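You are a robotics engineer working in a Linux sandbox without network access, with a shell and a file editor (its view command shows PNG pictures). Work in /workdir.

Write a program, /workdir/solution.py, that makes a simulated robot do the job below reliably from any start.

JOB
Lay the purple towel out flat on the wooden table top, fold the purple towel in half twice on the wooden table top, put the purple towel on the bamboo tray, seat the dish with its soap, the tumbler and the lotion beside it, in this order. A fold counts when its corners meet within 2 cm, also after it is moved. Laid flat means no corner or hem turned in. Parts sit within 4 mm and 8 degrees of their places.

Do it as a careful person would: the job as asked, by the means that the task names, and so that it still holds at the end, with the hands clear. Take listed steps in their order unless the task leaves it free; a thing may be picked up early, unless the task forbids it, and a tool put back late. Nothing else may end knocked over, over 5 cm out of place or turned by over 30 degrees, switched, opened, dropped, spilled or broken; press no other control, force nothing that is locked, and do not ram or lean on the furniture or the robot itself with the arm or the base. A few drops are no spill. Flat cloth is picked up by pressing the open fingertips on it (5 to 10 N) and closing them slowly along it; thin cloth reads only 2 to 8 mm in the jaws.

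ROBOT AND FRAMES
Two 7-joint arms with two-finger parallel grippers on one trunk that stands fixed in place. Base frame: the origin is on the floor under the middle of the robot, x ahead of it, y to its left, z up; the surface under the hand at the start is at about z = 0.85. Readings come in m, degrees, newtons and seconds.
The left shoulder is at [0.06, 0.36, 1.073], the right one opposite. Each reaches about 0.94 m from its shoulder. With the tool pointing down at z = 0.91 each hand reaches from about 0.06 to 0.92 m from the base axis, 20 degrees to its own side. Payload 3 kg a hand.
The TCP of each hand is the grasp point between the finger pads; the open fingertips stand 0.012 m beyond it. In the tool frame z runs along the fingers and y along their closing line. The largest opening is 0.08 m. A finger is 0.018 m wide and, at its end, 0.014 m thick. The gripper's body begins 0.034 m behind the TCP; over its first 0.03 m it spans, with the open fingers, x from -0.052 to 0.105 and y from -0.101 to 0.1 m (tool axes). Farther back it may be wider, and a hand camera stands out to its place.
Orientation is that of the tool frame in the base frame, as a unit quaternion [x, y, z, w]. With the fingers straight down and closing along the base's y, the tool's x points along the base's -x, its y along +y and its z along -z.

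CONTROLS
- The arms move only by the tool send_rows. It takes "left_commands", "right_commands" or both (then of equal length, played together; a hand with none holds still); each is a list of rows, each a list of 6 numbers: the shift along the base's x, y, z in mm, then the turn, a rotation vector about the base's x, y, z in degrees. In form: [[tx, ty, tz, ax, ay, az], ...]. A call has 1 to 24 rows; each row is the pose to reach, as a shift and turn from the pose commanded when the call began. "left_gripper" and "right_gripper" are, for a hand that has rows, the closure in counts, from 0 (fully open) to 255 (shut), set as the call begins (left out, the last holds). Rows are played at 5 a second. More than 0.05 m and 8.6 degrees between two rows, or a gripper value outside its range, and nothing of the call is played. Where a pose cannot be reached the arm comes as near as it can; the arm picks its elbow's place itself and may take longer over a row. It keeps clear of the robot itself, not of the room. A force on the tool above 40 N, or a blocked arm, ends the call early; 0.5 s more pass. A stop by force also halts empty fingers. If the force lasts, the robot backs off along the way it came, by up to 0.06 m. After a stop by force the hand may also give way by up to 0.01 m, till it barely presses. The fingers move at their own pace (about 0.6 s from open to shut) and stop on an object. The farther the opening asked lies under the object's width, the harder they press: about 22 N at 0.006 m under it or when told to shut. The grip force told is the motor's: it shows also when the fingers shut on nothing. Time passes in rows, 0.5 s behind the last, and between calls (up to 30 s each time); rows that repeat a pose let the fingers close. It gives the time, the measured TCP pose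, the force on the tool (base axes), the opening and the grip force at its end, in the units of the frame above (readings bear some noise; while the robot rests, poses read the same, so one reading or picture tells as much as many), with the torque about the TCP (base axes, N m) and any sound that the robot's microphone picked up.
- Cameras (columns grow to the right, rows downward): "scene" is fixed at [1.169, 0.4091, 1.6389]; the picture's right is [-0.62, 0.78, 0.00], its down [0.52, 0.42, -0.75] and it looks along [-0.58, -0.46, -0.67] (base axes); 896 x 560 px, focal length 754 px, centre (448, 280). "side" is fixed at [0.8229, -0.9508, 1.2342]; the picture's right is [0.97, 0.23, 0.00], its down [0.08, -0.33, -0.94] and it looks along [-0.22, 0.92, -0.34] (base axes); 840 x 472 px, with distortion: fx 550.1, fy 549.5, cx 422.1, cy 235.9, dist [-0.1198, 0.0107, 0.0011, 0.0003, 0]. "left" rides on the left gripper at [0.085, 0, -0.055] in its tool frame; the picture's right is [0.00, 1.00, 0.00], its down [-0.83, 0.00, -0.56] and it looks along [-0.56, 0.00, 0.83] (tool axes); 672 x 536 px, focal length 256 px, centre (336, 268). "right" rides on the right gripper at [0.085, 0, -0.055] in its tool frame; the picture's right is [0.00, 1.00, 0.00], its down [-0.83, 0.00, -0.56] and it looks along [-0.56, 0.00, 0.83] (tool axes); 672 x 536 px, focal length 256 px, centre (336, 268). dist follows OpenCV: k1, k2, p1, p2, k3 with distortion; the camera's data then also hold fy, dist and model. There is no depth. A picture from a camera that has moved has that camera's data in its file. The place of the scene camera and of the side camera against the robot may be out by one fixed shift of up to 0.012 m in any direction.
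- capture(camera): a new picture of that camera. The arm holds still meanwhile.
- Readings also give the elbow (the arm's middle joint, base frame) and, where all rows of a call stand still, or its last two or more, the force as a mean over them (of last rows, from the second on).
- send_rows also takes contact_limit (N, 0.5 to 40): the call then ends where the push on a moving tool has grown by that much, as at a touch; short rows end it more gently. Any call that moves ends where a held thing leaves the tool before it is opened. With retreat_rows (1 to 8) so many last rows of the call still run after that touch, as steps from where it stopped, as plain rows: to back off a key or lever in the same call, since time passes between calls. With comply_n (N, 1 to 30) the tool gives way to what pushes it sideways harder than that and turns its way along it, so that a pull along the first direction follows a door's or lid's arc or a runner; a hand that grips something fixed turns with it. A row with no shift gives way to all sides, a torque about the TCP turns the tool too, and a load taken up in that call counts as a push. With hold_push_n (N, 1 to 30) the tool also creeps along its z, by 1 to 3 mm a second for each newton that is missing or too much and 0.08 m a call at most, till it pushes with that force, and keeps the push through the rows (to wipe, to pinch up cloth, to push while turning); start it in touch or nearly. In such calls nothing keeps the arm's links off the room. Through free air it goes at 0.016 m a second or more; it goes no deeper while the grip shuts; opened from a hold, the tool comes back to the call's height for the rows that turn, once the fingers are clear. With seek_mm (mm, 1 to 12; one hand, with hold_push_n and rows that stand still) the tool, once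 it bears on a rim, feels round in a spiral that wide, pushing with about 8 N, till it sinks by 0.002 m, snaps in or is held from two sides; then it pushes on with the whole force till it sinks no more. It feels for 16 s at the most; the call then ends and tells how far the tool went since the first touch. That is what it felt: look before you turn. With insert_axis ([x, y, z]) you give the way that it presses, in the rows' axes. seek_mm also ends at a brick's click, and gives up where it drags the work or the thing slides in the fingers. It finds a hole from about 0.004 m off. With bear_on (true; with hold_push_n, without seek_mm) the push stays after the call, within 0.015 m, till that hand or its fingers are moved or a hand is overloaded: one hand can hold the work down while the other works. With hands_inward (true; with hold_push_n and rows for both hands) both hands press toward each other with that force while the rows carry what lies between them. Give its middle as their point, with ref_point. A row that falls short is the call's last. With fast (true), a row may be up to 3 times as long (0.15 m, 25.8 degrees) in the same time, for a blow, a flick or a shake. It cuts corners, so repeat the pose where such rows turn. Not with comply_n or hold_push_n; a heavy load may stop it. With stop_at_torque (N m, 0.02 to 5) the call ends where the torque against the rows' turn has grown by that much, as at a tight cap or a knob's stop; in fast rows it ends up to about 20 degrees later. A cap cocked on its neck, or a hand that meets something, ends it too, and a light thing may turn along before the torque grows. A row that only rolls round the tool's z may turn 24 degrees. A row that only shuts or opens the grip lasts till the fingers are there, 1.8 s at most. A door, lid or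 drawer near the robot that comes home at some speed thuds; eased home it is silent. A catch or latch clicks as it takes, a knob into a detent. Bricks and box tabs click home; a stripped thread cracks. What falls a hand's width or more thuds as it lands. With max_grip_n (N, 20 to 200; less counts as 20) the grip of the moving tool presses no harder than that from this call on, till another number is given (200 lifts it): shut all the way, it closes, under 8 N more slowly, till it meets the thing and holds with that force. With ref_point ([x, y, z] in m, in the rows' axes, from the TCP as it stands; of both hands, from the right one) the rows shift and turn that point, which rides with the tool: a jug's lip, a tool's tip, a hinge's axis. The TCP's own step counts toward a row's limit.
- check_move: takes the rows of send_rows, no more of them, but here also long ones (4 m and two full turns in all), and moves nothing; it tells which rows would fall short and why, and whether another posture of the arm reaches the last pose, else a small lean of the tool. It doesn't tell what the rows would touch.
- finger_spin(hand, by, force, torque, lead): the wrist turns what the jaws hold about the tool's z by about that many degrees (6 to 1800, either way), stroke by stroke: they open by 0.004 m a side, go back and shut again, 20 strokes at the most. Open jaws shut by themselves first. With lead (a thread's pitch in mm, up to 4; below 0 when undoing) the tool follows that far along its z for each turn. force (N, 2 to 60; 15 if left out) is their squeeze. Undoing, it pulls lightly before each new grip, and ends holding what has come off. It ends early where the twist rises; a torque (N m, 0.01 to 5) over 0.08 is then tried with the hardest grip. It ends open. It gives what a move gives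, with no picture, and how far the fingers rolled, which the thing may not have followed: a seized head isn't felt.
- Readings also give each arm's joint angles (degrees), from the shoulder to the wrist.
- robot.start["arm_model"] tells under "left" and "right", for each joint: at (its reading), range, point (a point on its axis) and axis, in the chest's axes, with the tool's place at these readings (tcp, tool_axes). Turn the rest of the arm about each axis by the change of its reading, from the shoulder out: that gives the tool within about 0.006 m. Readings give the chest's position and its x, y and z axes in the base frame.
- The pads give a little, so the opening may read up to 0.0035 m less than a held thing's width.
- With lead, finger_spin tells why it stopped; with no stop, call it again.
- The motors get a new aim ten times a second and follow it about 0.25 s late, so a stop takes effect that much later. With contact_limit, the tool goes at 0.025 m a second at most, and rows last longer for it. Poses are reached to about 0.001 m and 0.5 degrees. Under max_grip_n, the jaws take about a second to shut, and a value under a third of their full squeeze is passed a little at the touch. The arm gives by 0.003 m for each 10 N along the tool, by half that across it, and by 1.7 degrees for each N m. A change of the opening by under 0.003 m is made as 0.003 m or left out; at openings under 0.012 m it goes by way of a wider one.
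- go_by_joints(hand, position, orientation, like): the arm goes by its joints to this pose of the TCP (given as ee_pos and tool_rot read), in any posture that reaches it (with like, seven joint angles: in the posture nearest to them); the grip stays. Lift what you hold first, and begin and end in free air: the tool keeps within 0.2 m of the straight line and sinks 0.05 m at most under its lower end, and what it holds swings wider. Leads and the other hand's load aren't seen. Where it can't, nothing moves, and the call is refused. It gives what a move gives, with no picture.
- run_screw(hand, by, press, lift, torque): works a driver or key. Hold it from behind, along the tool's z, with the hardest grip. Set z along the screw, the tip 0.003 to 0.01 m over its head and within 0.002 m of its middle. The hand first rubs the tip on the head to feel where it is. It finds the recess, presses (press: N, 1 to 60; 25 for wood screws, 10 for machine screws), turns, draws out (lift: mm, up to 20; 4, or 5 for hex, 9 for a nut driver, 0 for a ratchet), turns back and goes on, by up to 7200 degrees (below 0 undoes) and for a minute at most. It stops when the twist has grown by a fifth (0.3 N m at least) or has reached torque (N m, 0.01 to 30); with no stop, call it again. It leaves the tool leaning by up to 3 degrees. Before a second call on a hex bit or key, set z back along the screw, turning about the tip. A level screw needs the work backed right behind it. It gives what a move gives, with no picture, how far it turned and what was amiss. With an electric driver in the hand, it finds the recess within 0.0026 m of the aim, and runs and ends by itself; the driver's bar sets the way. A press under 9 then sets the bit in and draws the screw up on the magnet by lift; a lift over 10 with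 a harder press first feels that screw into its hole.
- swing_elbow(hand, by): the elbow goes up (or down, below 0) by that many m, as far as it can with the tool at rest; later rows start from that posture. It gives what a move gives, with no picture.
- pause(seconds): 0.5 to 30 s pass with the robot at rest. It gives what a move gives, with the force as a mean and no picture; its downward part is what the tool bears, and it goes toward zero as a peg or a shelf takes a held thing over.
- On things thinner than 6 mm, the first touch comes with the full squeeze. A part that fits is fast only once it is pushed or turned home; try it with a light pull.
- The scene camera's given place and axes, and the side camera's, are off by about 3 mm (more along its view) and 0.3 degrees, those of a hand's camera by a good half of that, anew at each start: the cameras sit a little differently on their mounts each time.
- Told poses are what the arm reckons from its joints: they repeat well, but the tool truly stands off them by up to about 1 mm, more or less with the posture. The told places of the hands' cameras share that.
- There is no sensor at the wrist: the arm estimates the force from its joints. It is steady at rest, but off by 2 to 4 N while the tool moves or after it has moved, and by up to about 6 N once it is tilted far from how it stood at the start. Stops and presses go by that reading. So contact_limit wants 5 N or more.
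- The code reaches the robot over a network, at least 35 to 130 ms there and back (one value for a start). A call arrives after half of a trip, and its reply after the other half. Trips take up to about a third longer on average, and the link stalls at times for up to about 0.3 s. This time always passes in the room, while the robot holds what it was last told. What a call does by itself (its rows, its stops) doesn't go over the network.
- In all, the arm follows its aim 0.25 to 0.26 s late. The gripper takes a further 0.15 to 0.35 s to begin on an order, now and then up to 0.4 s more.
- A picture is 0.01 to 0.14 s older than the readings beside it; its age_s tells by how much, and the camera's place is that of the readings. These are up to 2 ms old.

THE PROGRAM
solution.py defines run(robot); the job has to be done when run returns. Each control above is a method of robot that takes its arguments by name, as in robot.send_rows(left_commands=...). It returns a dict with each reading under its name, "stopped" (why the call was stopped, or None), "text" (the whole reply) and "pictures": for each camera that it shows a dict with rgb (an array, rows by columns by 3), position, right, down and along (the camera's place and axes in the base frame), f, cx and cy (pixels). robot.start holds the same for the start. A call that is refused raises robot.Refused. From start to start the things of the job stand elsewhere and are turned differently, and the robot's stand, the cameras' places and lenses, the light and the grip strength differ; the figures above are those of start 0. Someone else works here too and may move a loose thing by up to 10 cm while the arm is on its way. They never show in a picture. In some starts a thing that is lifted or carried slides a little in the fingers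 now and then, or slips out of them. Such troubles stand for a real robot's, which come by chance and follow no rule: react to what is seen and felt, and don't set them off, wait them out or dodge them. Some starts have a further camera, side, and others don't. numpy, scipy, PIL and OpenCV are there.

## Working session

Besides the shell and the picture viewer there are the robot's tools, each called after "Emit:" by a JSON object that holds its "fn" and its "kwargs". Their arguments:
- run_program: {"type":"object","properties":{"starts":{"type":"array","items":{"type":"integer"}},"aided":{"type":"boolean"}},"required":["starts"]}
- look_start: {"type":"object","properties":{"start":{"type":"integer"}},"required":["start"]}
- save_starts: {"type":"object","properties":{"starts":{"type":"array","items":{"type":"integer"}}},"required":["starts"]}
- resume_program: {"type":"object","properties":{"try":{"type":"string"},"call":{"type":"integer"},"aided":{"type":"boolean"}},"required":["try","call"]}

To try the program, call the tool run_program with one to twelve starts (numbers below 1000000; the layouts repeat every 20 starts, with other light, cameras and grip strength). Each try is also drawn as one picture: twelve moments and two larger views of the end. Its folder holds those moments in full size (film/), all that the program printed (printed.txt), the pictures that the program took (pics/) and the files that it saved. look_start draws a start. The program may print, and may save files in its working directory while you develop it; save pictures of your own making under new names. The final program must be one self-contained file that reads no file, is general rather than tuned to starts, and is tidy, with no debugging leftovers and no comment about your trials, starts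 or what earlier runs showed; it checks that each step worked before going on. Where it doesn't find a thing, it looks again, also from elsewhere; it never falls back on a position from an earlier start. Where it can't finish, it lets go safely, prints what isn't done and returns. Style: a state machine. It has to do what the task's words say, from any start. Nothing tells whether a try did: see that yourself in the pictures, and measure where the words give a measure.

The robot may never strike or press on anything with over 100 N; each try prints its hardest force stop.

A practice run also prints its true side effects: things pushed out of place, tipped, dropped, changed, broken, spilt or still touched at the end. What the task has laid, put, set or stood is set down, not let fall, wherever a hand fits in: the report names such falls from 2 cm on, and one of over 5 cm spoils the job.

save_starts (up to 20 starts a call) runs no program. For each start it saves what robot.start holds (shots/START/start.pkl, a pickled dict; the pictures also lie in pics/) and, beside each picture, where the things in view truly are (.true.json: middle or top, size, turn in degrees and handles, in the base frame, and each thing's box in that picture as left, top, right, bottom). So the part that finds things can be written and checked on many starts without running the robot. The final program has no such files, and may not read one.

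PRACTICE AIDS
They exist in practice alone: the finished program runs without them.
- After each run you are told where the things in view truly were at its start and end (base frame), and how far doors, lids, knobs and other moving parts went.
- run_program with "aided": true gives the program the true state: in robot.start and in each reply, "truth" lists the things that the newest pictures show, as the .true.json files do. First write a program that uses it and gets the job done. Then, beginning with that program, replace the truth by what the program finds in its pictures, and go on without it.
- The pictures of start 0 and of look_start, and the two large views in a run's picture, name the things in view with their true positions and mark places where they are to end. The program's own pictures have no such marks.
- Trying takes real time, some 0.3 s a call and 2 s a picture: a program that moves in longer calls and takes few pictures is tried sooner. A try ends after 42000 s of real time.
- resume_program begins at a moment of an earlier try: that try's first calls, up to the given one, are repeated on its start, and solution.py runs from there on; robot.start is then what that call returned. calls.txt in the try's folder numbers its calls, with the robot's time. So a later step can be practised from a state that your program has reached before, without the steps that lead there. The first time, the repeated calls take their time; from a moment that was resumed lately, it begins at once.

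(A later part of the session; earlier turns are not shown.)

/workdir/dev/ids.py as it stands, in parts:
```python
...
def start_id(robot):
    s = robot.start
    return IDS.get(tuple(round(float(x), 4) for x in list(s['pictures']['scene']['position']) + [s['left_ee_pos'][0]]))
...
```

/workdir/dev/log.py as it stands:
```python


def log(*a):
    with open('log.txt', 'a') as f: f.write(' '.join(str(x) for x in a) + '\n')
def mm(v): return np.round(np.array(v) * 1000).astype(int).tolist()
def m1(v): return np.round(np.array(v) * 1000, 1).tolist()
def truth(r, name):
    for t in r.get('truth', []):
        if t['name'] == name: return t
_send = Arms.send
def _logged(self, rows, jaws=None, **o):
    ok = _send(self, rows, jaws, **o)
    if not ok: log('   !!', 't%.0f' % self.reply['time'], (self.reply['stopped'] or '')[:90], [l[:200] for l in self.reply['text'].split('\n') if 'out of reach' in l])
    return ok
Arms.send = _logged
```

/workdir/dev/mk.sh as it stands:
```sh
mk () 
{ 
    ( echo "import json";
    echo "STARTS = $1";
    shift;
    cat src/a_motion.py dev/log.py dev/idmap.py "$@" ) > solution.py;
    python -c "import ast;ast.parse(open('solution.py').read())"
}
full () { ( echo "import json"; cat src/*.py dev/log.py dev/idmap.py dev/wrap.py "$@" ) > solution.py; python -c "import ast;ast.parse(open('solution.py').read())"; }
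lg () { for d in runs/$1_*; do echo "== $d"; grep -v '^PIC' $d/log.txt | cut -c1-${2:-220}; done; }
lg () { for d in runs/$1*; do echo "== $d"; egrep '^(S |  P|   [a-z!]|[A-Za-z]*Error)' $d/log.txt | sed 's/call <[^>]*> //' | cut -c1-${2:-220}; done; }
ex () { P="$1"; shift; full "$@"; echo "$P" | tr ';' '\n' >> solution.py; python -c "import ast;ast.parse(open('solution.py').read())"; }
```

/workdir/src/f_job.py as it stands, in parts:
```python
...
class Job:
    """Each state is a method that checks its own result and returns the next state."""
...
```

Emit:
{"fn": "run_program", "kwargs": {"starts": [260,261,262,263,266,267,270,272,277,278,273,275]}}

```text
start 260: the program ran to its end; ended at 311 s after 224 calls; force stops 0; side effects: none; picture: runs/051_start260/film.png
truly, at the start (base frame, m): purple towel middle [0.654, 0.28, 0.862], its own corners [[0.699, 0.144, 0.853], [0.707, 0.143, 0.871], [0.661, 0.422, 0.877], [0.587, 0.414, 0.853]], 31% lying open; wooden table top top [0.935, -0.3, 0.85], turned -90.0 degrees; bamboo tray top [0.815, -0.317, 0.856], turned -90.0 degrees; ribbed soap dish middle [0.608, -0.259, 0.864], turned 1.0 degrees; guest soap middle [0.611, -0.363, 0.867], turned -54.0 degrees; teal tumbler middle [0.613, -0.445, 0.894], turned -89.0 degrees; guest lotion bottle middle [0.591, -0.506, 0.894], turned -99.0 degrees; guest goods tray middle [0.611, -0.371, 0.854], turned -89.0 degrees; bamboo guest tray middle [0.815, -0.37, 0.863], turned -90.0 degrees; orange tablet middle [0.859, 0.335, 0.857], turned 90.0 degrees; pink tablet middle [0.88, 0.314, 0.857], turned 90.0 degrees; tablet dish middle [0.88, 0.335, 0.857], turned 90.0 degrees; foundation brush middle [0.96, 0.157, 0.857], turned 87.0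 degrees; worn brush head middle [1.048, 0.0, 1.043], turned -90.0 degrees; white tablet middle [0.88, 0.356, 0.857], turned 90.0 degrees; yellow tablet middle [0.901, 0.335, 0.857], turned 90.0 degrees
truly, at the end (base frame, m): purple towel middle [0.805, -0.317, 0.868], its own corners [[0.714, -0.386, 0.87], [0.716, -0.377, 0.878], [0.711, -0.376, 0.861], [0.715, -0.381, 0.865]], 28% lying open; wooden table top top [0.935, -0.3, 0.85], turned -90.0 degrees; bamboo tray top [0.815, -0.316, 0.856], turned -90.0 degrees; ribbed soap dish middle [0.747, -0.478, 0.865], turned 90.0 degrees; guest soap middle [0.746, -0.478, 0.877], turned -90.0 degrees; teal tumbler middle [0.834, -0.477, 0.895], turned -89.0 degrees; guest lotion bottle middle [0.903, -0.478, 0.895], turned -100.0 degrees; bamboo guest tray middle [0.815, -0.37, 0.863], turned -90.0 degrees; guest goods tray middle [0.611, -0.371, 0.854], turned -89.0 degrees; tablet dish middle [0.88, 0.335, 0.857], turned 90.0 degrees; foundation brush middle [0.96, 0.157, 0.857], turned 87.0 degrees; powder brush middle [1.0, 0.157, 0.86], turned 94.0 degrees; water jug middle [0.867, 0.5, 0.915], turned 180.0 degrees; nail lamp start button middle [1.117, -0.551, 0.958], slid to -0.0 (shut 0.0, open 0.003); nail lamp middle [1.15, -0.515, 0.903], turned -90.0 degrees; battery charger middle [1.145, -0.315, 0.869], turned -90.0 degrees
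truly, parts that move: nail lamp start button slides from 0 (shut) to 3 (open) mm: -0 at the start, -0 to -0 on the way, -0 at the end; tweezers leg turns from 6 (shut) to 0 (open) degrees: -0 at the start, -0 to -0 on the way, -0 at the end; battery tester button slides from 0 (shut) to 3 (open) mm: -0 at the start, -0 to -0 on the way, -0 at the end; brush washer start button slides from 0 (shut) to 3 (open) mm: -0 at the start, -0 to -0 on the way, -0 at the end; toothbrush button slides from 0 (shut) to 3 (open) mm: -0 at the start, -0 to -0 on the way, -0 at the end
Done.

start 261: the program ran to its end; ended at 328 s after 238 calls; force stops 0; side effects: none; picture: runs/051_start261/film.png
truly, at the start (base frame, m): purple towel middle [0.501, 0.351, 0.862], its own corners [[0.514, 0.209, 0.853], [0.521, 0.206, 0.871], [0.54, 0.489, 0.878], [0.466, 0.497, 0.853]], 31% lying open; wooden table top top [0.835, -0.15, 0.85], turned -90.0 degrees; bamboo tray top [0.715, -0.166, 0.856], turned -90.0 degrees; ribbed soap dish middle [0.516, -0.126, 0.864], turned -2.0 degrees; guest soap middle [0.513, -0.23, 0.867], turned -57.0 degrees; teal tumbler middle [0.51, -0.312, 0.894], turned -92.0 degrees; guest lotion bottle middle [0.508, -0.378, 0.894], turned -92.0 degrees; guest goods tray middle [0.512, -0.238, 0.854], turned -92.0 degrees; bamboo guest tray middle [0.715, -0.22, 0.863], turned -90.0 degrees; worn brush head middle [0.948, 0.15, 1.043], turned -90.0 degrees; toothbrush button middle [0.935, 0.15, 0.95], slid to -0.0 (shut 0.0, open 0.003); foundation brush middle [0.86, 0.307, 0.857], turned 87.0 degrees
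truly, at the end (base frame, m): purple towel middle [0.711, -0.168, 0.868], its own corners [[0.619, -0.237, 0.869], [0.62, -0.231, 0.878], [0.616, -0.225, 0.862], [0.624, -0.234, 0.863]], 27% lying open; wooden table top top [0.835, -0.15, 0.85], turned -90.0 degrees; bamboo tray top [0.715, -0.166, 0.856], turned -90.0 degrees; ribbed soap dish middle [0.647, -0.329, 0.865], turned -90.0 degrees; guest soap middle [0.647, -0.328, 0.877], turned -90.0 degrees; teal tumbler middle [0.735, -0.327, 0.895], turned -95.0 degrees; guest lotion bottle middle [0.803, -0.328, 0.895], turned -92.0 degrees; bamboo guest tray middle [0.715, -0.22, 0.863], turned -90.0 degrees; guest goods tray middle [0.512, -0.238, 0.854], turned -92.0 degrees; orange tablet middle [0.759, 0.485, 0.857], turned 90.0 degrees; pink tablet middle [0.78, 0.464, 0.857], turned 90.0 degrees; tablet dish middle [0.78, 0.485, 0.857], turned 90.0 degrees; white tablet middle [0.78, 0.506, 0.857], turned 90.0 degrees; yellow tablet middle [0.801, 0.485, 0.857], turned 90.0 degrees; foundation brush middle [0.86, 0.307, 0.857], turned 87.0 degrees; nail lamp start button middle [1.017, -0.401, 0.958], slid to -0.0 (shut 0.0, open 0.003)
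truly, parts that move: toothbrush button slides from 0 (shut) to 3 (open) mm: -0 at the start, -0 to -0 on the way, -0 at the end; nail lamp start button slides from 0 (shut) to 3 (open) mm: -0 at the start, -0 to -0 on the way, -0 at the end; tweezers leg turns from 6 (shut) to 0 (open) degrees: -0 at the start, -0 to -0 on the way, -0 at the end; battery tester button slides from 0 (shut) to 3 (open) mm: -0 at the start, -0 to -0 on the way, -0 at the end
put_item: stopped in row 4 (right hand): the held thing left the tool; the commanded pose is now the measured one
Done.

start 262: the program ran to its end; ended at 316 s after 225 calls; force stops 0; side effects: none; picture: runs/051_start262/film.png
truly, at the start (base frame, m): purple towel middle [0.507, 0.228, 0.862], its own corners [[0.495, 0.086, 0.853], [0.501, 0.082, 0.871], [0.569, 0.357, 0.877], [0.498, 0.378, 0.853]], 31% lying open; wooden table top top [0.785, -0.3, 0.85], turned -90.0 degrees; bamboo tray top [0.665, -0.316, 0.856], turned -90.0 degrees; ribbed soap dish middle [0.46, -0.247, 0.864], turned 1.0 degrees; guest soap middle [0.462, -0.351, 0.867], turned -54.0 degrees; teal tumbler middle [0.447, -0.441, 0.894], turned 179.0 degrees; guest lotion bottle middle [0.465, -0.499, 0.894], turned -89.0 degrees; guest goods tray middle [0.462, -0.359, 0.854], turned -89.0 degrees; bamboo guest tray middle [0.665, -0.37, 0.863], turned -90.0 degrees
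truly, at the end (base frame, m): purple towel middle [0.658, -0.319, 0.868], its own corners [[0.573, -0.393, 0.871], [0.57, -0.38, 0.878], [0.565, -0.383, 0.861], [0.565, -0.384, 0.867]], 28% lying open; wooden table top top [0.785, -0.3, 0.85], turned -90.0 degrees; bamboo tray top [0.665, -0.316, 0.856], turned -90.0 degrees; ribbed soap dish middle [0.597, -0.478, 0.865], turned 90.0 degrees; guest soap middle [0.598, -0.478, 0.877], turned -90.0 degrees; teal tumbler middle [0.685, -0.477, 0.895], turned 179.0 degrees; guest lotion bottle middle [0.753, -0.478, 0.895], turned -89.0 degrees; bamboo guest tray middle [0.665, -0.37, 0.863], turned -90.0 degrees; orange tablet middle [0.709, 0.335, 0.857], turned 90.0 degrees; pink tablet middle [0.73, 0.314, 0.857], turned 90.0 degrees; tablet dish middle [0.73, 0.335, 0.857], turned 90.0 degrees; white tablet middle [0.73, 0.356, 0.857], turned 90.0 degrees; yellow tablet middle [0.751, 0.335, 0.857], turned 90.0 degrees; guest goods tray middle [0.462, -0.359, 0.854], turned -89.0 degrees; foundation brush middle [0.81, 0.157, 0.857], turned 87.0 degrees; powder brush middle [0.85, 0.157, 0.86], turned 94.0 degrees
truly, parts that move: nail lamp start button slides from 0 (shut) to 3 (open) mm: -0 at the start, -0 to -0 on the way, -0 at the end; toothbrush button slides from 0 (shut) to 3 (open) mm: -0 at the start, -0 to -0 on the way, -0 at the end; battery tester button slides from 0 (shut) to 3 (open) mm: -0 at the start, -0 to -0 on the way, -0 at the end; tweezers leg turns from 6 (shut) to 0 (open) degrees: -0 at the start, -0 to -0 on the way, -0 at the end
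Done.

start 263: the program ran to its end; ended at 313 s after 227 calls; force stops 0; side effects: none; picture: runs/051_start263/film.png
truly, at the start (base frame, m): purple towel middle [0.565, 0.33, 0.862], its own corners [[0.61, 0.194, 0.853], [0.617, 0.193, 0.871], [0.572, 0.472, 0.877], [0.498, 0.464, 0.853]], 31% lying open; wooden table top top [0.835, -0.2, 0.85], turned -90.0 degrees; bamboo tray top [0.715, -0.217, 0.856], turned -90.0 degrees; ribbed soap dish middle [0.519, -0.174, 0.864], turned -2.0 degrees; guest soap middle [0.515, -0.278, 0.867], turned -57.0 degrees; teal tumbler middle [0.512, -0.36, 0.894], turned -92.0 degrees; guest lotion bottle middle [0.51, -0.426, 0.894], turned -92.0 degrees; guest goods tray middle [0.515, -0.286, 0.854], turned -92.0 degrees; bamboo guest tray middle [0.715, -0.27, 0.863], turned -90.0 degrees; orange tablet middle [0.759, 0.435, 0.857], turned 90.0 degrees; pink tablet middle [0.78, 0.414, 0.857], turned 90.0 degrees; tablet dish middle [0.78, 0.435, 0.857], turned 90.0 degrees; foundation brush middle [0.86, 0.257, 0.857], turned 87.0 degrees; white tablet middle [0.78, 0.456, 0.857], turned 90.0 degrees; yellow tablet middle [0.801, 0.435, 0.857], turned 90.0 degrees; worn brush head middle [0.948, 0.1, 1.043], turned -90.0 degrees
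truly, at the end (base frame, m): purple towel middle [0.708, -0.217, 0.868], its own corners [[0.616, -0.288, 0.871], [0.618, -0.276, 0.878], [0.616, -0.278, 0.86], [0.617, -0.281, 0.866]], 27% lying open; wooden table top top [0.835, -0.2, 0.85], turned -90.0 degrees; bamboo tray top [0.715, -0.216, 0.856], turned -90.0 degrees; ribbed soap dish middle [0.647, -0.378, 0.865], turned -90.0 degrees; guest soap middle [0.646, -0.378, 0.877], turned -90.0 degrees; teal tumbler middle [0.734, -0.377, 0.895], turned -92.0 degrees; guest lotion bottle middle [0.803, -0.378, 0.895], turned -93.0 degrees; bamboo guest tray middle [0.715, -0.27, 0.863], turned -90.0 degrees; guest goods tray middle [0.515, -0.286, 0.854], turned -92.0 degrees; nail lamp start button middle [1.017, -0.451, 0.958], slid to -0.0 (shut 0.0, open 0.003); water jug middle [0.767, 0.6, 0.915], turned 180.0 degrees; powder brush middle [0.9, 0.257, 0.86], turned 94.0 degrees; nail lamp middle [1.05, -0.415, 0.903], turned -90.0 degrees; battery charger middle [1.045, -0.215, 0.869], turned -90.0 degrees; tweezers leg middle [0.777, -0.664, 0.858], turned to -0.0 degrees (shut 6.0, open 0.0); tweezers middle [0.783, -0.665, 0.858], turned -88.0 degrees
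truly, parts that move: tweezers leg turns from 6 (shut) to 0 (open) degrees: -0 at the start, -0 to -0 on the way, -0 at the end; toothbrush button slides from 0 (shut) to 3 (open) mm: -0 at the start, -0 to -0 on the way, -0 at the end; battery tester button slides from 0 (shut) to 3 (open) mm: -0 at the start, -0 to -0 on the way, -0 at the end; nail lamp start button slides from 0 (shut) to 3 (open) mm: -0 at the start, -0 to -0 on the way, -0 at the end
Done.

start 266: the program ran to its end; ended at 331 s after 237 calls; force stops 0; side effects: none; picture: runs/051_start266/film.png
truly, at the start (base frame, m): purple towel middle [0.517, 0.452, 0.862], its own corners [[0.512, 0.309, 0.853], [0.519, 0.306, 0.871], [0.573, 0.584, 0.878], [0.5, 0.601, 0.853]], 30% lying open; wooden table top top [0.785, -0.15, 0.85], turned -90.0 degrees; bamboo tray top [0.665, -0.166, 0.856], turned -90.0 degrees; ribbed soap dish middle [0.47, -0.107, 0.864], turned -5.0 degrees; guest soap middle [0.462, -0.211, 0.867], turned -60.0 degrees; teal tumbler middle [0.456, -0.293, 0.894], turned -95.0 degrees; guest lotion bottle middle [0.45, -0.358, 0.894], turned -95.0 degrees; bamboo guest tray middle [0.665, -0.22, 0.863], turned -90.0 degrees; orange tablet middle [0.709, 0.485, 0.857], turned 90.0 degrees; pink tablet middle [0.73, 0.464, 0.857], turned 90.0 degrees; tablet dish middle [0.73, 0.485, 0.857], turned 90.0 degrees; guest goods tray middle [0.461, -0.219, 0.854], turned -95.0 degrees; foundation brush middle [0.81, 0.307, 0.857], turned 87.0 degrees; white tablet middle [0.73, 0.506, 0.857], turned 90.0 degrees; yellow tablet middle [0.751, 0.485, 0.857], turned 90.0 degrees; powder brush middle [0.85, 0.307, 0.86], turned 94.0 degrees
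truly, at the end (base frame, m): purple towel middle [0.657, -0.169, 0.868], its own corners [[0.565, -0.24, 0.869], [0.567, -0.23, 0.878], [0.562, -0.226, 0.862], [0.571, -0.236, 0.863]], 28% lying open; wooden table top top [0.785, -0.15, 0.85], turned -90.0 degrees; bamboo tray top [0.665, -0.166, 0.856], turned -90.0 degrees; ribbed soap dish middle [0.597, -0.328, 0.865], turned -90.0 degrees; guest soap middle [0.597, -0.328, 0.877], turned -90.0 degrees; teal tumbler middle [0.685, -0.327, 0.895], turned -95.0 degrees; guest lotion bottle middle [0.754, -0.327, 0.895], turned -95.0 degrees; bamboo guest tray middle [0.665, -0.22, 0.863], turned -90.0 degrees; guest goods tray middle [0.461, -0.219, 0.854], turned -95.0 degrees; tablet dish middle [0.73, 0.485, 0.857], turned 90.0 degrees; foundation brush middle [0.81, 0.307, 0.857], turned 87.0 degrees; nail lamp start button middle [0.967, -0.401, 0.958], slid to -0.0 (shut 0.0, open 0.003); water jug middle [0.717, 0.65, 0.915], turned -180.0 degrees; powder brush middle [0.85, 0.307, 0.86], turned 94.0 degrees; nail lamp middle [1.0, -0.365, 0.903], turned -90.0 degrees; battery charger middle [0.995, -0.165, 0.869], turned -90.0 degrees
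truly, parts that move: nail lamp start button slides from 0 (shut) to 3 (open) mm: -0 at the start, -0 to -0 on the way, -0 at the end; tweezers leg turns from 6 (shut) to 0 (open) degrees: -0 at the start, -0 to -0 on the way, -0 at the end; toothbrush button slides from 0 (shut) to 3 (open) mm: -0 at the start, -0 to -0 on the way, -0 at the end; brush washer start button slides from 0 (shut) to 3 (open) mm: -0 at the start, -0 to -0 on the way, -0 at the end; battery tester button slides from 0 (shut) to 3 (open) mm: -0 at the start, -0 to -0 on the way, -0 at the end
put_item: stopped in row 4 (right hand): the held thing left the tool; the commanded pose is now the measured one
Done.

start 267: the program ran to its end; ended at 329 s after 229 calls; force stops 0; side effects: none; picture: runs/051_start267/film.png
truly, at the start (base frame, m): purple towel middle [0.584, 0.321, 0.862], its own corners [[0.658, 0.198, 0.853], [0.665, 0.199, 0.871], [0.56, 0.462, 0.877], [0.49, 0.437, 0.853]], 31% lying open; wooden table top top [0.835, -0.25, 0.85], turned -90.0 degrees; bamboo tray top [0.715, -0.266, 0.856], turned -90.0 degrees; ribbed soap dish middle [0.494, -0.233, 0.864], turned 3.0 degrees; guest soap middle [0.501, -0.337, 0.867], turned -52.0 degrees; teal tumbler middle [0.506, -0.419, 0.894], turned -87.0 degrees; guest lotion bottle middle [0.51, -0.484, 0.894], turned -87.0 degrees; pink tablet middle [0.78, 0.364, 0.857], turned 90.0 degrees; orange tablet middle [0.759, 0.385, 0.857], turned 90.0 degrees; foundation brush middle [0.86, 0.207, 0.857], turned 87.0 degrees; tablet dish middle [0.78, 0.385, 0.857], turned 90.0 degrees; guest goods tray middle [0.501, -0.345, 0.854], turned -87.0 degrees; yellow tablet middle [0.801, 0.385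, 0.857], turned 90.0 degrees; white tablet middle [0.78, 0.406, 0.857], turned 90.0 degrees; powder brush middle [0.9, 0.207, 0.86], turned 94.0 degrees; worn brush head middle [0.948, 0.05, 1.043], turned -90.0 degrees
truly, at the end (base frame, m): purple towel middle [0.709, -0.268, 0.868], its own corners [[0.62, -0.337, 0.871], [0.616, -0.322, 0.878], [0.617, -0.332, 0.862], [0.623, -0.336, 0.865]], 27% lying open; wooden table top top [0.835, -0.25, 0.85], turned -90.0 degrees; bamboo tray top [0.715, -0.266, 0.856], turned -90.0 degrees; ribbed soap dish middle [0.647, -0.427, 0.865], turned 90.0 degrees; guest soap middle [0.647, -0.427, 0.877], turned -90.0 degrees; teal tumbler middle [0.734, -0.428, 0.895], turned -87.0 degrees; guest lotion bottle middle [0.803, -0.427, 0.895], turned -87.0 degrees; bamboo guest tray middle [0.715, -0.32, 0.863], turned -90.0 degrees; guest goods tray middle [0.501, -0.345, 0.854], turned -87.0 degrees; orange tablet middle [0.759, 0.385, 0.857], turned 90.0 degrees; pink tablet middle [0.78, 0.364, 0.857], turned 90.0 degrees; tablet dish middle [0.78, 0.385, 0.857], turned 90.0 degrees; white tablet middle [0.78, 0.406, 0.857], turned 90.0 degrees; yellow tablet middle [0.801, 0.385, 0.857], turned 90.0 degrees; foundation brush middle [0.86, 0.207, 0.857], turned 87.0 degrees; powder brush middle [0.9, 0.207, 0.86], turned 94.0 degrees
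truly, parts that move: nail lamp start button slides from 0 (shut) to 3 (open) mm: -0 at the start, -0 to -0 on the way, -0 at the end; tweezers leg turns from 6 (shut) to 0 (open) degrees: -0 at the start, -0 to -0 on the way, -0 at the end; toothbrush button slides from 0 (shut) to 3 (open) mm: -0 at the start, -0 to -0 on the way, -0 at the end; battery tester button slides from 0 (shut) to 3 (open) mm: -0 at the start, -0 to -0 on the way, -0 at the end
Done.

start 270: the program ran to its end; ended at 313 s after 225 calls; force stops 0; side effects: none; picture: runs/051_start270/film.png
truly, at the start (base frame, m): purple towel middle [0.566, 0.369, 0.862], its own corners [[0.611, 0.233, 0.853], [0.618, 0.232, 0.871], [0.573, 0.512, 0.878], [0.499, 0.503, 0.853]], 31% lying open; wooden table top top [0.835, -0.2, 0.85], turned -90.0 degrees; bamboo tray top [0.715, -0.216, 0.856], turned -90.0 degrees; ribbed soap dish middle [0.512, -0.153, 0.864], turned -3.0 degrees; guest soap middle [0.506, -0.257, 0.867], turned -58.0 degrees; teal tumbler middle [0.501, -0.339, 0.894], turned -93.0 degrees; guest lotion bottle middle [0.497, -0.405, 0.894], turned -93.0 degrees; guest goods tray middle [0.505, -0.265, 0.854], turned -93.0 degrees; worn brush head middle [0.948, 0.1, 1.043], turned -90.0 degrees; bamboo guest tray middle [0.715, -0.27, 0.863], turned -90.0 degrees; toothbrush button middle [0.935, 0.1, 0.95], slid to -0.0 (shut 0.0, open 0.003); foundation brush middle [0.86, 0.257, 0.857], turned 87.0 degrees; new brush head middle [0.912, 0.05, 0.892], turned 90.0 degrees; electric toothbrush middle [0.95, 0.1, 0.925], turned -90.0 degrees; powder brush middle [0.9, 0.257, 0.86], turned 94.0 degrees; pink tablet middle [0.78, 0.414, 0.857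], turned 90.0 degrees
truly, at the end (base frame, m): purple towel middle [0.712, -0.217, 0.868], its own corners [[0.62, -0.287, 0.872], [0.62, -0.273, 0.878], [0.622, -0.284, 0.861], [0.625, -0.284, 0.866]], 28% lying open; wooden table top top [0.835, -0.2, 0.85], turned -90.0 degrees; bamboo tray top [0.715, -0.216, 0.856], turned -90.0 degrees; ribbed soap dish middle [0.647, -0.377, 0.865], turned -90.0 degrees; guest soap middle [0.647, -0.379, 0.877], turned -90.0 degrees; teal tumbler middle [0.735, -0.379, 0.895], turned -94.0 degrees; guest lotion bottle middle [0.803, -0.377, 0.895], turned -94.0 degrees; bamboo guest tray middle [0.715, -0.27, 0.863], turned -90.0 degrees; guest goods tray middle [0.505, -0.265, 0.854], turned -93.0 degrees; tablet dish middle [0.78, 0.435, 0.857], turned 90.0 degrees; foundation brush middle [0.86, 0.257, 0.857], turned 87.0 degrees; nail lamp start button middle [1.017, -0.451, 0.958], slid to -0.0 (shut 0.0, open 0.003); water jug middle [0.767, 0.6, 0.915], turned -180.0 degrees; powder brush middle [0.9, 0.257, 0.86], turned 94.0 degrees; worn brush head middle [0.948, 0.1, 1.043], turned -90.0 degrees; nail lamp middle [1.05, -0.415, 0.903], turned -90.0 degrees
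truly, parts that move: toothbrush button slides from 0 (shut) to 3 (open) mm: -0 at the start, -0 to -0 on the way, -0 at the end; nail lamp start button slides from 0 (shut) to 3 (open) mm: -0 at the start, -0 to -0 on the way, -0 at the end; tweezers leg turns from 6 (shut) to 0 (open) degrees: -0 at the start, -0 to -0 on the way, -0 at the end; battery tester button slides from 0 (shut) to 3 (open) mm: -0 at the start, -0 to -0 on the way, -0 at the end
Done.

start 272: the program ran to its end; ended at 293 s after 212 calls; force stops 0; side effects: none; picture: runs/051_start272/film.png
truly, at the start (base frame, m): purple towel middle [0.683, 0.444, 0.862], its own corners [[0.679, 0.301, 0.853], [0.686, 0.298, 0.871], [0.738, 0.576, 0.878], [0.666, 0.593, 0.853]], 31% lying open; wooden table top top [0.935, -0.1, 0.85], turned -90.0 degrees; bamboo tray top [0.815, -0.117, 0.856], turned -90.0 degrees; ribbed soap dish middle [0.617, -0.063, 0.864], turned -3.0 degrees; guest soap middle [0.611, -0.167, 0.867], turned -58.0 degrees; teal tumbler middle [0.606, -0.249, 0.894], turned -93.0 degrees; guest lotion bottle middle [0.603, -0.315, 0.894], turned -93.0 degrees; guest goods tray middle [0.61, -0.175, 0.854], turned -93.0 degrees; bamboo guest tray middle [0.815, -0.17, 0.863], turned -90.0 degrees; worn brush head middle [1.048, 0.2, 1.043], turned -90.0 degrees
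truly, at the end (base frame, m): purple towel middle [0.819, -0.117, 0.868], its own corners [[0.724, -0.19, 0.87], [0.729, -0.18, 0.877], [0.732, -0.179, 0.86], [0.733, -0.182, 0.865]], 27% lying open; wooden table top top [0.935, -0.1, 0.85], turned -90.0 degrees; bamboo tray top [0.815, -0.116, 0.856], turned -90.0 degrees; ribbed soap dish middle [0.747, -0.279, 0.865], turned -90.0 degrees; guest soap middle [0.747, -0.28, 0.877], turned -90.0 degrees; teal tumbler middle [0.834, -0.277, 0.895], turned -93.0 degrees; guest lotion bottle middle [0.903, -0.279, 0.895], turned -93.0 degrees; bamboo guest tray middle [0.815, -0.17, 0.863], turned -90.0 degrees; guest goods tray middle [0.61, -0.175, 0.854], turned -93.0 degrees; orange tablet middle [0.859, 0.535, 0.857], turned 90.0 degrees; pink tablet middle [0.88, 0.514, 0.857], turned 90.0 degrees; tablet dish middle [0.88, 0.535, 0.857], turned 90.0 degrees; white tablet middle [0.88, 0.556, 0.857], turned 90.0 degrees; yellow tablet middle [0.901, 0.535, 0.857], turned 90.0 degrees; foundation brush middle [0.96, 0.357, 0.857], turned 87.0 degrees; powder brush middle [1.0, 0.357, 0.86], turned 94.0 degrees
truly, parts that move: nail lamp start button slides from 0 (shut) to 3 (open) mm: -0 at the start, -0 to -0 on the way, -0 at the end; tweezers leg turns from 6 (shut) to 0 (open) degrees: -0 at the start, -0 to -0 on the way, -0 at the end; battery tester button slides from 0 (shut) to 3 (open) mm: -0 at the start, -0 to -0 on the way, -0 at the end; toothbrush button slides from 0 (shut) to 3 (open) mm: -0 at the start, -0 to -0 on the way, -0 at the end
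Done.

start 277: the program ran to its end; ended at 316 s after 221 calls; force stops 0; side effects: none; picture: runs/051_start277/film.png
truly, at the start (base frame, m): purple towel middle [0.706, 0.242, 0.862], its own corners [[0.727, 0.101, 0.853], [0.734, 0.098, 0.871], [0.737, 0.382, 0.878], [0.663, 0.386, 0.853]], 31% lying open; wooden table top top [0.935, -0.25, 0.85], turned -90.0 degrees; bamboo tray top [0.815, -0.266, 0.856], turned -90.0 degrees; ribbed soap dish middle [0.62, -0.235, 0.864], turned -2.0 degrees; guest soap middle [0.617, -0.339, 0.867], turned -57.0 degrees; teal tumbler middle [0.614, -0.421, 0.894], turned -92.0 degrees; guest lotion bottle middle [0.611, -0.487, 0.894], turned -92.0 degrees; guest goods tray middle [0.616, -0.347, 0.854], turned -92.0 degrees; bamboo guest tray middle [0.815, -0.32, 0.863], turned -90.0 degrees; orange tablet middle [0.859, 0.385, 0.857], turned 90.0 degrees; pink tablet middle [0.88, 0.364, 0.857], turned 90.0 degrees; tablet dish middle [0.88, 0.385, 0.857], turned 90.0 degrees; white tablet middle [0.88, 0.406, 0.857], turned 90.0 degrees; yellow tablet middle [0.901, 0.385, 0.857], turned 90.0 degrees; foundation brush middle [0.96, 0.207, 0.857], turned 87.0 degrees; powder brush middle [1.0, 0.207, 0.86], turned 94.0 degrees
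truly, at the end (base frame, m): purple towel middle [0.807, -0.266, 0.868], its own corners [[0.717, -0.336, 0.87], [0.717, -0.324, 0.877], [0.711, -0.326, 0.861], [0.714, -0.328, 0.866]], 28% lying open; wooden table top top [0.935, -0.25, 0.85], turned -90.0 degrees; bamboo tray top [0.815, -0.266, 0.856], turned -90.0 degrees; ribbed soap dish middle [0.747, -0.429, 0.865], turned -90.0 degrees; guest soap middle [0.747, -0.428, 0.877], turned -90.0 degrees; teal tumbler middle [0.834, -0.427, 0.895], turned -92.0 degrees; guest lotion bottle middle [0.903, -0.427, 0.895], turned -92.0 degrees; bamboo guest tray middle [0.815, -0.32, 0.863], turned -90.0 degrees; guest goods tray middle [0.616, -0.347, 0.854], turned -92.0 degrees; orange tablet middle [0.859, 0.385, 0.857], turned 90.0 degrees; pink tablet middle [0.88, 0.364, 0.857], turned 90.0 degrees; tablet dish middle [0.88, 0.385, 0.857], turned 90.0 degrees; white tablet middle [0.88, 0.406, 0.857], turned 90.0 degrees; yellow tablet middle [0.901, 0.385, 0.857], turned 90.0 degrees; foundation brush middle [0.96, 0.207, 0.857], turned 87.0 degrees; powder brush middle [1.0, 0.207, 0.86], turned 94.0 degrees
truly, parts that move: tweezers leg turns from 6 (shut) to 0 (open) degrees: -0 at the start, -0 to -0 on the way, -0 at the end; battery tester button slides from 0 (shut) to 3 (open) mm: -0 at the start, -0 to -0 on the way, -0 at the end; toothbrush button slides from 0 (shut) to 3 (open) mm: -0 at the start, -0 to -0 on the way, -0 at the end
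Done.

start 278: the program ran to its end; ended at 311 s after 228 calls; force stops 0; side effects: none; picture: runs/051_start278/film.png
truly, at the start (base frame, m): purple towel middle [0.548, 0.47, 0.862], its own corners [[0.604, 0.338, 0.853], [0.611, 0.338, 0.871], [0.543, 0.613, 0.877], [0.471, 0.598, 0.853]], 31% lying open; wooden table top top [0.785, -0.1, 0.85], turned -90.0 degrees; bamboo tray top [0.665, -0.116, 0.856], turned -90.0 degrees; ribbed soap dish middle [0.459, -0.057, 0.864], turned -4.0 degrees; guest soap middle [0.453, -0.16, 0.867], turned -59.0 degrees; teal tumbler middle [0.447, -0.242, 0.894], turned -94.0 degrees; guest lotion bottle middle [0.443, -0.308, 0.894], turned -94.0 degrees; bamboo guest tray middle [0.665, -0.17, 0.863], turned -90.0 degrees; guest goods tray middle [0.452, -0.168, 0.854], turned -94.0 degrees; foundation brush middle [0.81, 0.357, 0.857], turned 87.0 degrees; worn brush head middle [0.898, 0.2, 1.043], turned -90.0 degrees; toothbrush button middle [0.885, 0.2, 0.95], slid to -0.0 (shut 0.0, open 0.003)
truly, at the end (base frame, m): purple towel middle [0.665, -0.116, 0.868], its own corners [[0.574, -0.19, 0.87], [0.576, -0.18, 0.878], [0.577, -0.178, 0.861], [0.581, -0.185, 0.864]], 27% lying open; wooden table top top [0.785, -0.1, 0.85], turned -90.0 degrees; bamboo tray top [0.665, -0.116, 0.856], turned -90.0 degrees; ribbed soap dish middle [0.597, -0.278, 0.865], turned -90.0 degrees; guest soap middle [0.597, -0.278, 0.877], turned -90.0 degrees; teal tumbler middle [0.683, -0.278, 0.895], turned -94.0 degrees; guest lotion bottle middle [0.753, -0.278, 0.895], turned -93.0 degrees; bamboo guest tray middle [0.665, -0.17, 0.863], turned -90.0 degrees; guest goods tray middle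 [0.452, -0.168, 0.854], turned -94.0 degrees; orange tablet middle [0.709, 0.535, 0.857], turned 90.0 degrees; pink tablet middle [0.73, 0.514, 0.857], turned 90.0 degrees; tablet dish middle [0.73, 0.535, 0.857], turned 90.0 degrees; white tablet middle [0.73, 0.556, 0.857], turned 90.0 degrees; yellow tablet middle [0.751, 0.535, 0.857], turned 90.0 degrees; foundation brush middle [0.81, 0.357, 0.857], turned 87.0 degrees; nail lamp start button middle [0.967, -0.351, 0.958], slid to -0.0 (shut 0.0, open 0.003)
truly, parts that move: toothbrush button slides from 0 (shut) to 3 (open) mm: -0 at the start, -0 to -0 on the way, -0 at the end; nail lamp start button slides from 0 (shut) to 3 (open) mm: -0 at the start, -0 to -0 on the way, -0 at the end; tweezers leg turns from 6 (shut) to 0 (open) degrees: -0 at the start, -0 to -0 on the way, -0 at the end; battery tester button slides from 0 (shut) to 3 (open) mm: -0 at the start, -0 to -0 on the way, -0 at the end
Done.

start 273: the program ran to its end; ended at 299 s after 210 calls; force stops 0; side effects: none; picture: runs/051_start273/film.png
truly, at the start (base frame, m): purple towel middle [0.53, 0.363, 0.862], its own corners [[0.511, 0.222, 0.853], [0.517, 0.217, 0.871], [0.599, 0.489, 0.877], [0.529, 0.513, 0.853]], 31% lying open; wooden table top top [0.785, -0.2, 0.85], turned -90.0 degrees; bamboo tray top [0.665, -0.217, 0.856], turned -90.0 degrees; ribbed soap dish middle [0.443, -0.162, 0.864], turned 2.0 degrees; guest soap middle [0.44, -0.243, 0.867], turned 98.0 degrees; teal tumbler middle [0.449, -0.348, 0.894], turned -88.0 degrees; guest lotion bottle middle [0.444, -0.42, 0.894], turned -165.0 degrees; bamboo guest tray middle [0.665, -0.27, 0.863], turned -90.0 degrees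; guest goods tray middle [0.447, -0.274, 0.854], turned -88.0 degrees; worn brush head middle [0.898, 0.1, 1.043], turned -90.0 degrees; foundation brush middle [0.81, 0.257, 0.857], turned 87.0 degrees; toothbrush button middle [0.885, 0.1, 0.95], slid to -0.0 (shut 0.0, open 0.003); pink tablet middle [0.73, 0.414, 0.857], turned 90.0 degrees; orange tablet middle [0.709, 0.435, 0.857], turned 90.0 degrees; tablet dish middle [0.73, 0.435, 0.857], turned 90.0 degrees; powder brush middle [0.85, 0.257, 0.86], turned 94.0 degrees
truly, at the end (base frame, m): purple towel middle [0.666, -0.216, 0.868], its own corners [[0.569, -0.282, 0.869], [0.574, -0.276, 0.876], [0.579, -0.278, 0.859], [0.584, -0.289, 0.863]], 27% lying open; wooden table top top [0.785, -0.2, 0.85], turned -90.0 degrees; bamboo tray top [0.665, -0.217, 0.856], turned -90.0 degrees; ribbed soap dish middle [0.597, -0.378, 0.865], turned 90.0 degrees; guest soap middle [0.596, -0.379, 0.877], turned 90.0 degrees; teal tumbler middle [0.684, -0.378, 0.895], turned -88.0 degrees; guest lotion bottle middle [0.753, -0.378, 0.895], turned -164.0 degrees; bamboo guest tray middle [0.665, -0.27, 0.863], turned -90.0 degrees; orange tablet middle [0.709, 0.435, 0.857], turned 90.0 degrees; pink tablet middle [0.73, 0.414, 0.857], turned 90.0 degrees; tablet dish middle [0.73, 0.435, 0.857], turned 90.0 degrees; white tablet middle [0.73, 0.456, 0.857], turned 90.0 degrees; yellow tablet middle [0.751, 0.435, 0.857], turned 90.0 degrees; guest goods tray middle [0.447, -0.274, 0.854], turned -88.0 degrees; foundation brush middle [0.81, 0.257, 0.857], turned 87.0 degrees; powder brush middle [0.85, 0.257, 0.86], turned 94.0 degrees
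truly, parts that move: toothbrush button slides from 0 (shut) to 3 (open) mm: -0 at the start, -0 to -0 on the way, -0 at the end; nail lamp start button slides from 0 (shut) to 3 (open) mm: -0 at the start, -0 to -0 on the way, -0 at the end; tweezers leg turns from 6 (shut) to 0 (open) degrees: -0 at the start, -0 to -0 on the way, -0 at the end; battery tester button slides from 0 (shut) to 3 (open) mm: -0 at the start, -0 to -0 on the way, -0 at the end
fold_twice: a pose was out of reach
Done.

start 275: the program ran to its end; ended at 304 s after 219 calls; force stops 0; side effects: none; picture: runs/051_start275/film.png
truly, at the start (base frame, m): purple towel middle [0.568, 0.354, 0.862], its own corners [[0.584, 0.212, 0.853], [0.591, 0.209, 0.871], [0.604, 0.492, 0.878], [0.53, 0.499, 0.853]], 31% lying open; wooden table top top [0.835, -0.15, 0.85], turned -90.0 degrees; bamboo tray top [0.715, -0.166, 0.856], turned -90.0 degrees; ribbed soap dish middle [0.516, -0.114, 0.864], turned -1.0 degrees; guest soap middle [0.514, -0.218, 0.867], turned -56.0 degrees; teal tumbler middle [0.513, -0.3, 0.894], turned -91.0 degrees; guest lotion bottle middle [0.513, -0.366, 0.894], turned -91.0 degrees; guest goods tray middle [0.514, -0.226, 0.854], turned -91.0 degrees; bamboo guest tray middle [0.715, -0.22, 0.863], turned -90.0 degrees; orange tablet middle [0.759, 0.485, 0.857], turned 90.0 degrees; pink tablet middle [0.78, 0.464, 0.857], turned 90.0 degrees; foundation brush middle [0.86, 0.307, 0.857], turned 87.0 degrees; worn brush head middle [0.948, 0.15, 1.043], turned -90.0 degrees; tablet dish middle [0.78, 0.485, 0.857], turned 90.0 degrees
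truly, at the end (base frame, m): purple towel middle [0.721, -0.166, 0.868], its own corners [[0.636, -0.237, 0.87], [0.632, -0.226, 0.877], [0.628, -0.23, 0.862], [0.637, -0.238, 0.864]], 28% lying open; wooden table top top [0.835, -0.15, 0.85], turned -90.0 degrees; bamboo tray top [0.715, -0.166, 0.856], turned -90.0 degrees; ribbed soap dish middle [0.647, -0.328, 0.865], turned -90.0 degrees; guest soap middle [0.647, -0.326, 0.877], turned -90.0 degrees; teal tumbler middle [0.734, -0.327, 0.895], turned -91.0 degrees; guest lotion bottle middle [0.803, -0.328, 0.895], turned -91.0 degrees; bamboo guest tray middle [0.715, -0.22, 0.863], turned -90.0 degrees; guest goods tray middle [0.514, -0.226, 0.854], turned -91.0 degrees; orange tablet middle [0.759, 0.485, 0.857], turned 90.0 degrees; pink tablet middle [0.78, 0.464, 0.857], turned 90.0 degrees; tablet dish middle [0.78, 0.485, 0.857], turned 90.0 degrees; white tablet middle [0.78, 0.506, 0.857], turned 90.0 degrees; yellow tablet middle [0.801, 0.485, 0.857], turned 90.0 degrees; foundation brush middle [0.86, 0.307, 0.857], turned 87.0 degrees; nail lamp start button middle [1.017, -0.401, 0.958], slid to -0.0 (shut 0.0, open 0.003)
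truly, parts that move: nail lamp start button slides from 0 (shut) to 3 (open) mm: -0 at the start, -0 to -0 on the way, -0 at the end; tweezers leg turns from 6 (shut) to 0 (open) degrees: -0 at the start, -0 to -0 on the way, -0 at the end; battery tester button slides from 0 (shut) to 3 (open) mm: -0 at the start, -0 to -0 on the way, -0 at the end; toothbrush button slides from 0 (shut) to 3 (open) mm: -0 at the start, -0 to -0 on the way, -0 at the end
Done.
```

```bash
cd /workdir && ls runs/051_start273 && cat runs/051_start273/printed.txt && grep -n -i -B6 -A6 'reach' runs/051_start273/calls.txt | cut -c1-220 | head -60; sed -n 1,5p runs/051_start273/calls.txt | cut -c1-300; cmp solution.py dev/solution_v51.py && echo same
```

```text
calls.txt
film
film.png
pics
printed.txt
solution.py
fold_twice: a pose was out of reach
Done.
1 1.9 s send_rows
2 3.0 s pause
3 3.0 s capture
4 3.4 s capture
5 4.6 s send_rows
same
```

View /workdir/runs/051_start273/film.png

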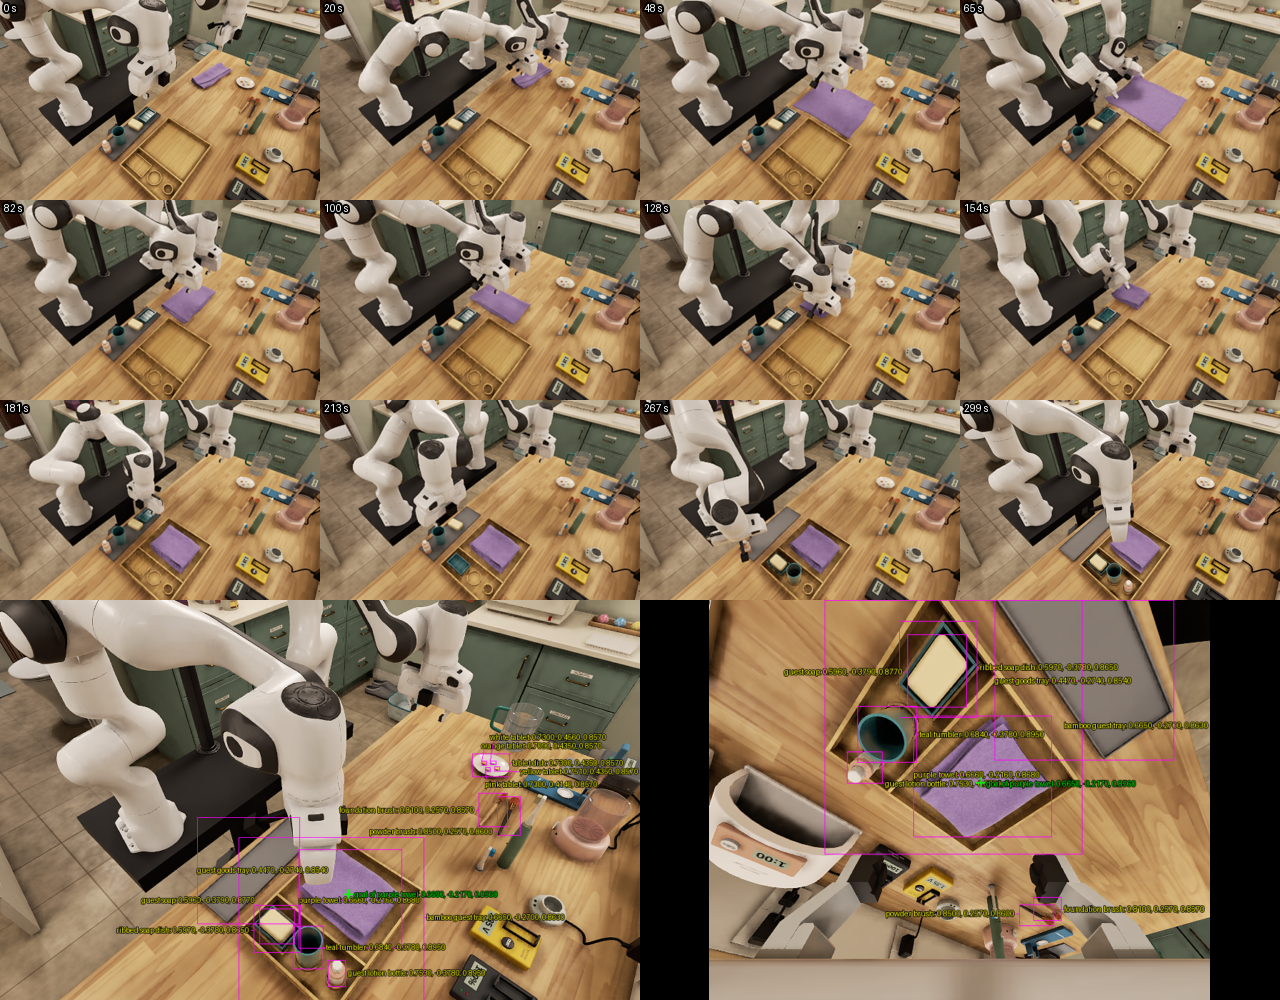

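```bash
cd /workdir && sed -n 78,112p runs/051_start273/calls.txt | tr '\n' ';'; source dev/mk.sh; cat > dev/t10.py <<'E'

def run(robot):
    job = Job(robot); log('start', start_id(robot))
    Job.find_item = lambda self: None
    try: job.run(job.survey)
    except Exception: log(traceback.format_exc())
E
full dev/t10.py
```

```text
78 109.6 s send_rows;79 110.6 s pause;80 110.7 s capture;81 110.8 s capture;82 115.2 s send_rows;83 117.2 s send_rows;84 118.9 s send_rows;85 122.0 s send_rows;86 123.1 s pause;87 123.1 s capture;88 123.2 s capture;89 128.5 s send_rows;90 129.8 s send_rows;91 131.0 s send_rows;92 131.9 s send_rows;93 133.8 s send_rows;94 134.9 s pause;95 134.9 s capture;96 135.0 s capture;97 136.7 s send_rows;98 137.4 s send_rows;99 138.5 s pause;100 138.5 s capture;101 139.5 s send_rows;102 140.9 s send_rows;103 144.8 s send_rows;104 145.8 s send_rows;105 147.5 s send_rows;106 148.6 s pause;107 148.7 s capture;108 151.8 s send_rows;109 153.6 s send_rows;110 155.4 s send_rows;111 158.5 s send_rows;112 161.9 s send_rows;
```

Emit:
{"fn": "run_program", "kwargs": {"starts": [273], "aided": true}}

```text
start 273: the program ran to its end; ended at 170 s after 122 calls; force stops 0; side effects: none; picture: runs/052_start273/film.png
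truly, at the start (base frame, m): purple towel middle [0.53, 0.363, 0.862], its own corners [[0.511, 0.222, 0.853], [0.517, 0.217, 0.871], [0.599, 0.489, 0.877], [0.529, 0.513, 0.853]], 31% lying open; wooden table top top [0.785, -0.2, 0.85], turned -90.0 degrees; bamboo tray top [0.665, -0.217, 0.856], turned -90.0 degrees; ribbed soap dish middle [0.443, -0.162, 0.864], turned 2.0 degrees; guest soap middle [0.44, -0.243, 0.867], turned 98.0 degrees; teal tumbler middle [0.449, -0.348, 0.894], turned -88.0 degrees; guest lotion bottle middle [0.444, -0.42, 0.894], turned -165.0 degrees; bamboo guest tray middle [0.665, -0.27, 0.863], turned -90.0 degrees; guest goods tray middle [0.447, -0.274, 0.854], turned -88.0 degrees; worn brush head middle [0.898, 0.1, 1.043], turned -90.0 degrees; foundation brush middle [0.81, 0.257, 0.857], turned 87.0 degrees; toothbrush button middle [0.885, 0.1, 0.95], slid to -0.0 (shut 0.0, open 0.003); pink tablet middle [0.73, 0.414, 0.857], turned 90.0 degrees; orange tablet middle [0.709, 0.435, 0.857], turned 90.0 degrees; tablet dish middle [0.73, 0.435, 0.857], turned 90.0 degrees; powder brush middle [0.85, 0.257, 0.86], turned 94.0 degrees
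truly, at the end (base frame, m): purple towel middle [0.666, -0.214, 0.868], its own corners [[0.574, -0.286, 0.869], [0.577, -0.277, 0.876], [0.576, -0.276, 0.861], [0.585, -0.288, 0.862]], 27% lying open; wooden table top top [0.785, -0.2, 0.85], turned -90.0 degrees; bamboo tray top [0.665, -0.217, 0.856], turned -90.0 degrees; ribbed soap dish middle [0.443, -0.162, 0.864], turned 2.0 degrees; guest soap middle [0.44, -0.243, 0.867], turned 98.0 degrees; teal tumbler middle [0.449, -0.348, 0.894], turned -88.0 degrees; guest lotion bottle middle [0.444, -0.42, 0.894], turned -165.0 degrees; bamboo guest tray middle [0.665, -0.27, 0.863], turned -90.0 degrees; orange tablet middle [0.709, 0.435, 0.857], turned 90.0 degrees; pink tablet middle [0.73, 0.414, 0.857], turned 90.0 degrees; guest goods tray middle [0.447, -0.274, 0.854], turned -88.0 degrees; tablet dish middle [0.73, 0.435, 0.857], turned 90.0 degrees; white tablet middle [0.73, 0.456, 0.857], turned 90.0 degrees; yellow tablet middle [0.751, 0.435, 0.857], turned 90.0 degrees; foundation brush middle [0.81, 0.257, 0.857], turned 87.0 degrees; new brush head middle [0.862, 0.05, 0.892], turned 90.0 degrees
truly, parts that move: toothbrush button slides from 0 (shut) to 3 (open) mm: -0 at the start, -0 to -0 on the way, -0 at the end; nail lamp start button slides from 0 (shut) to 3 (open) mm: -0 at the start, -0 to -0 on the way, -0 at the end; tweezers leg turns from 6 (shut) to 0 (open) degrees: -0 at the start, -0 to -0 on the way, -0 at the end; battery tester button slides from 0 (shut) to 3 (open) mm: -0 at the start, -0 to -0 on the way, -0 at the end
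```

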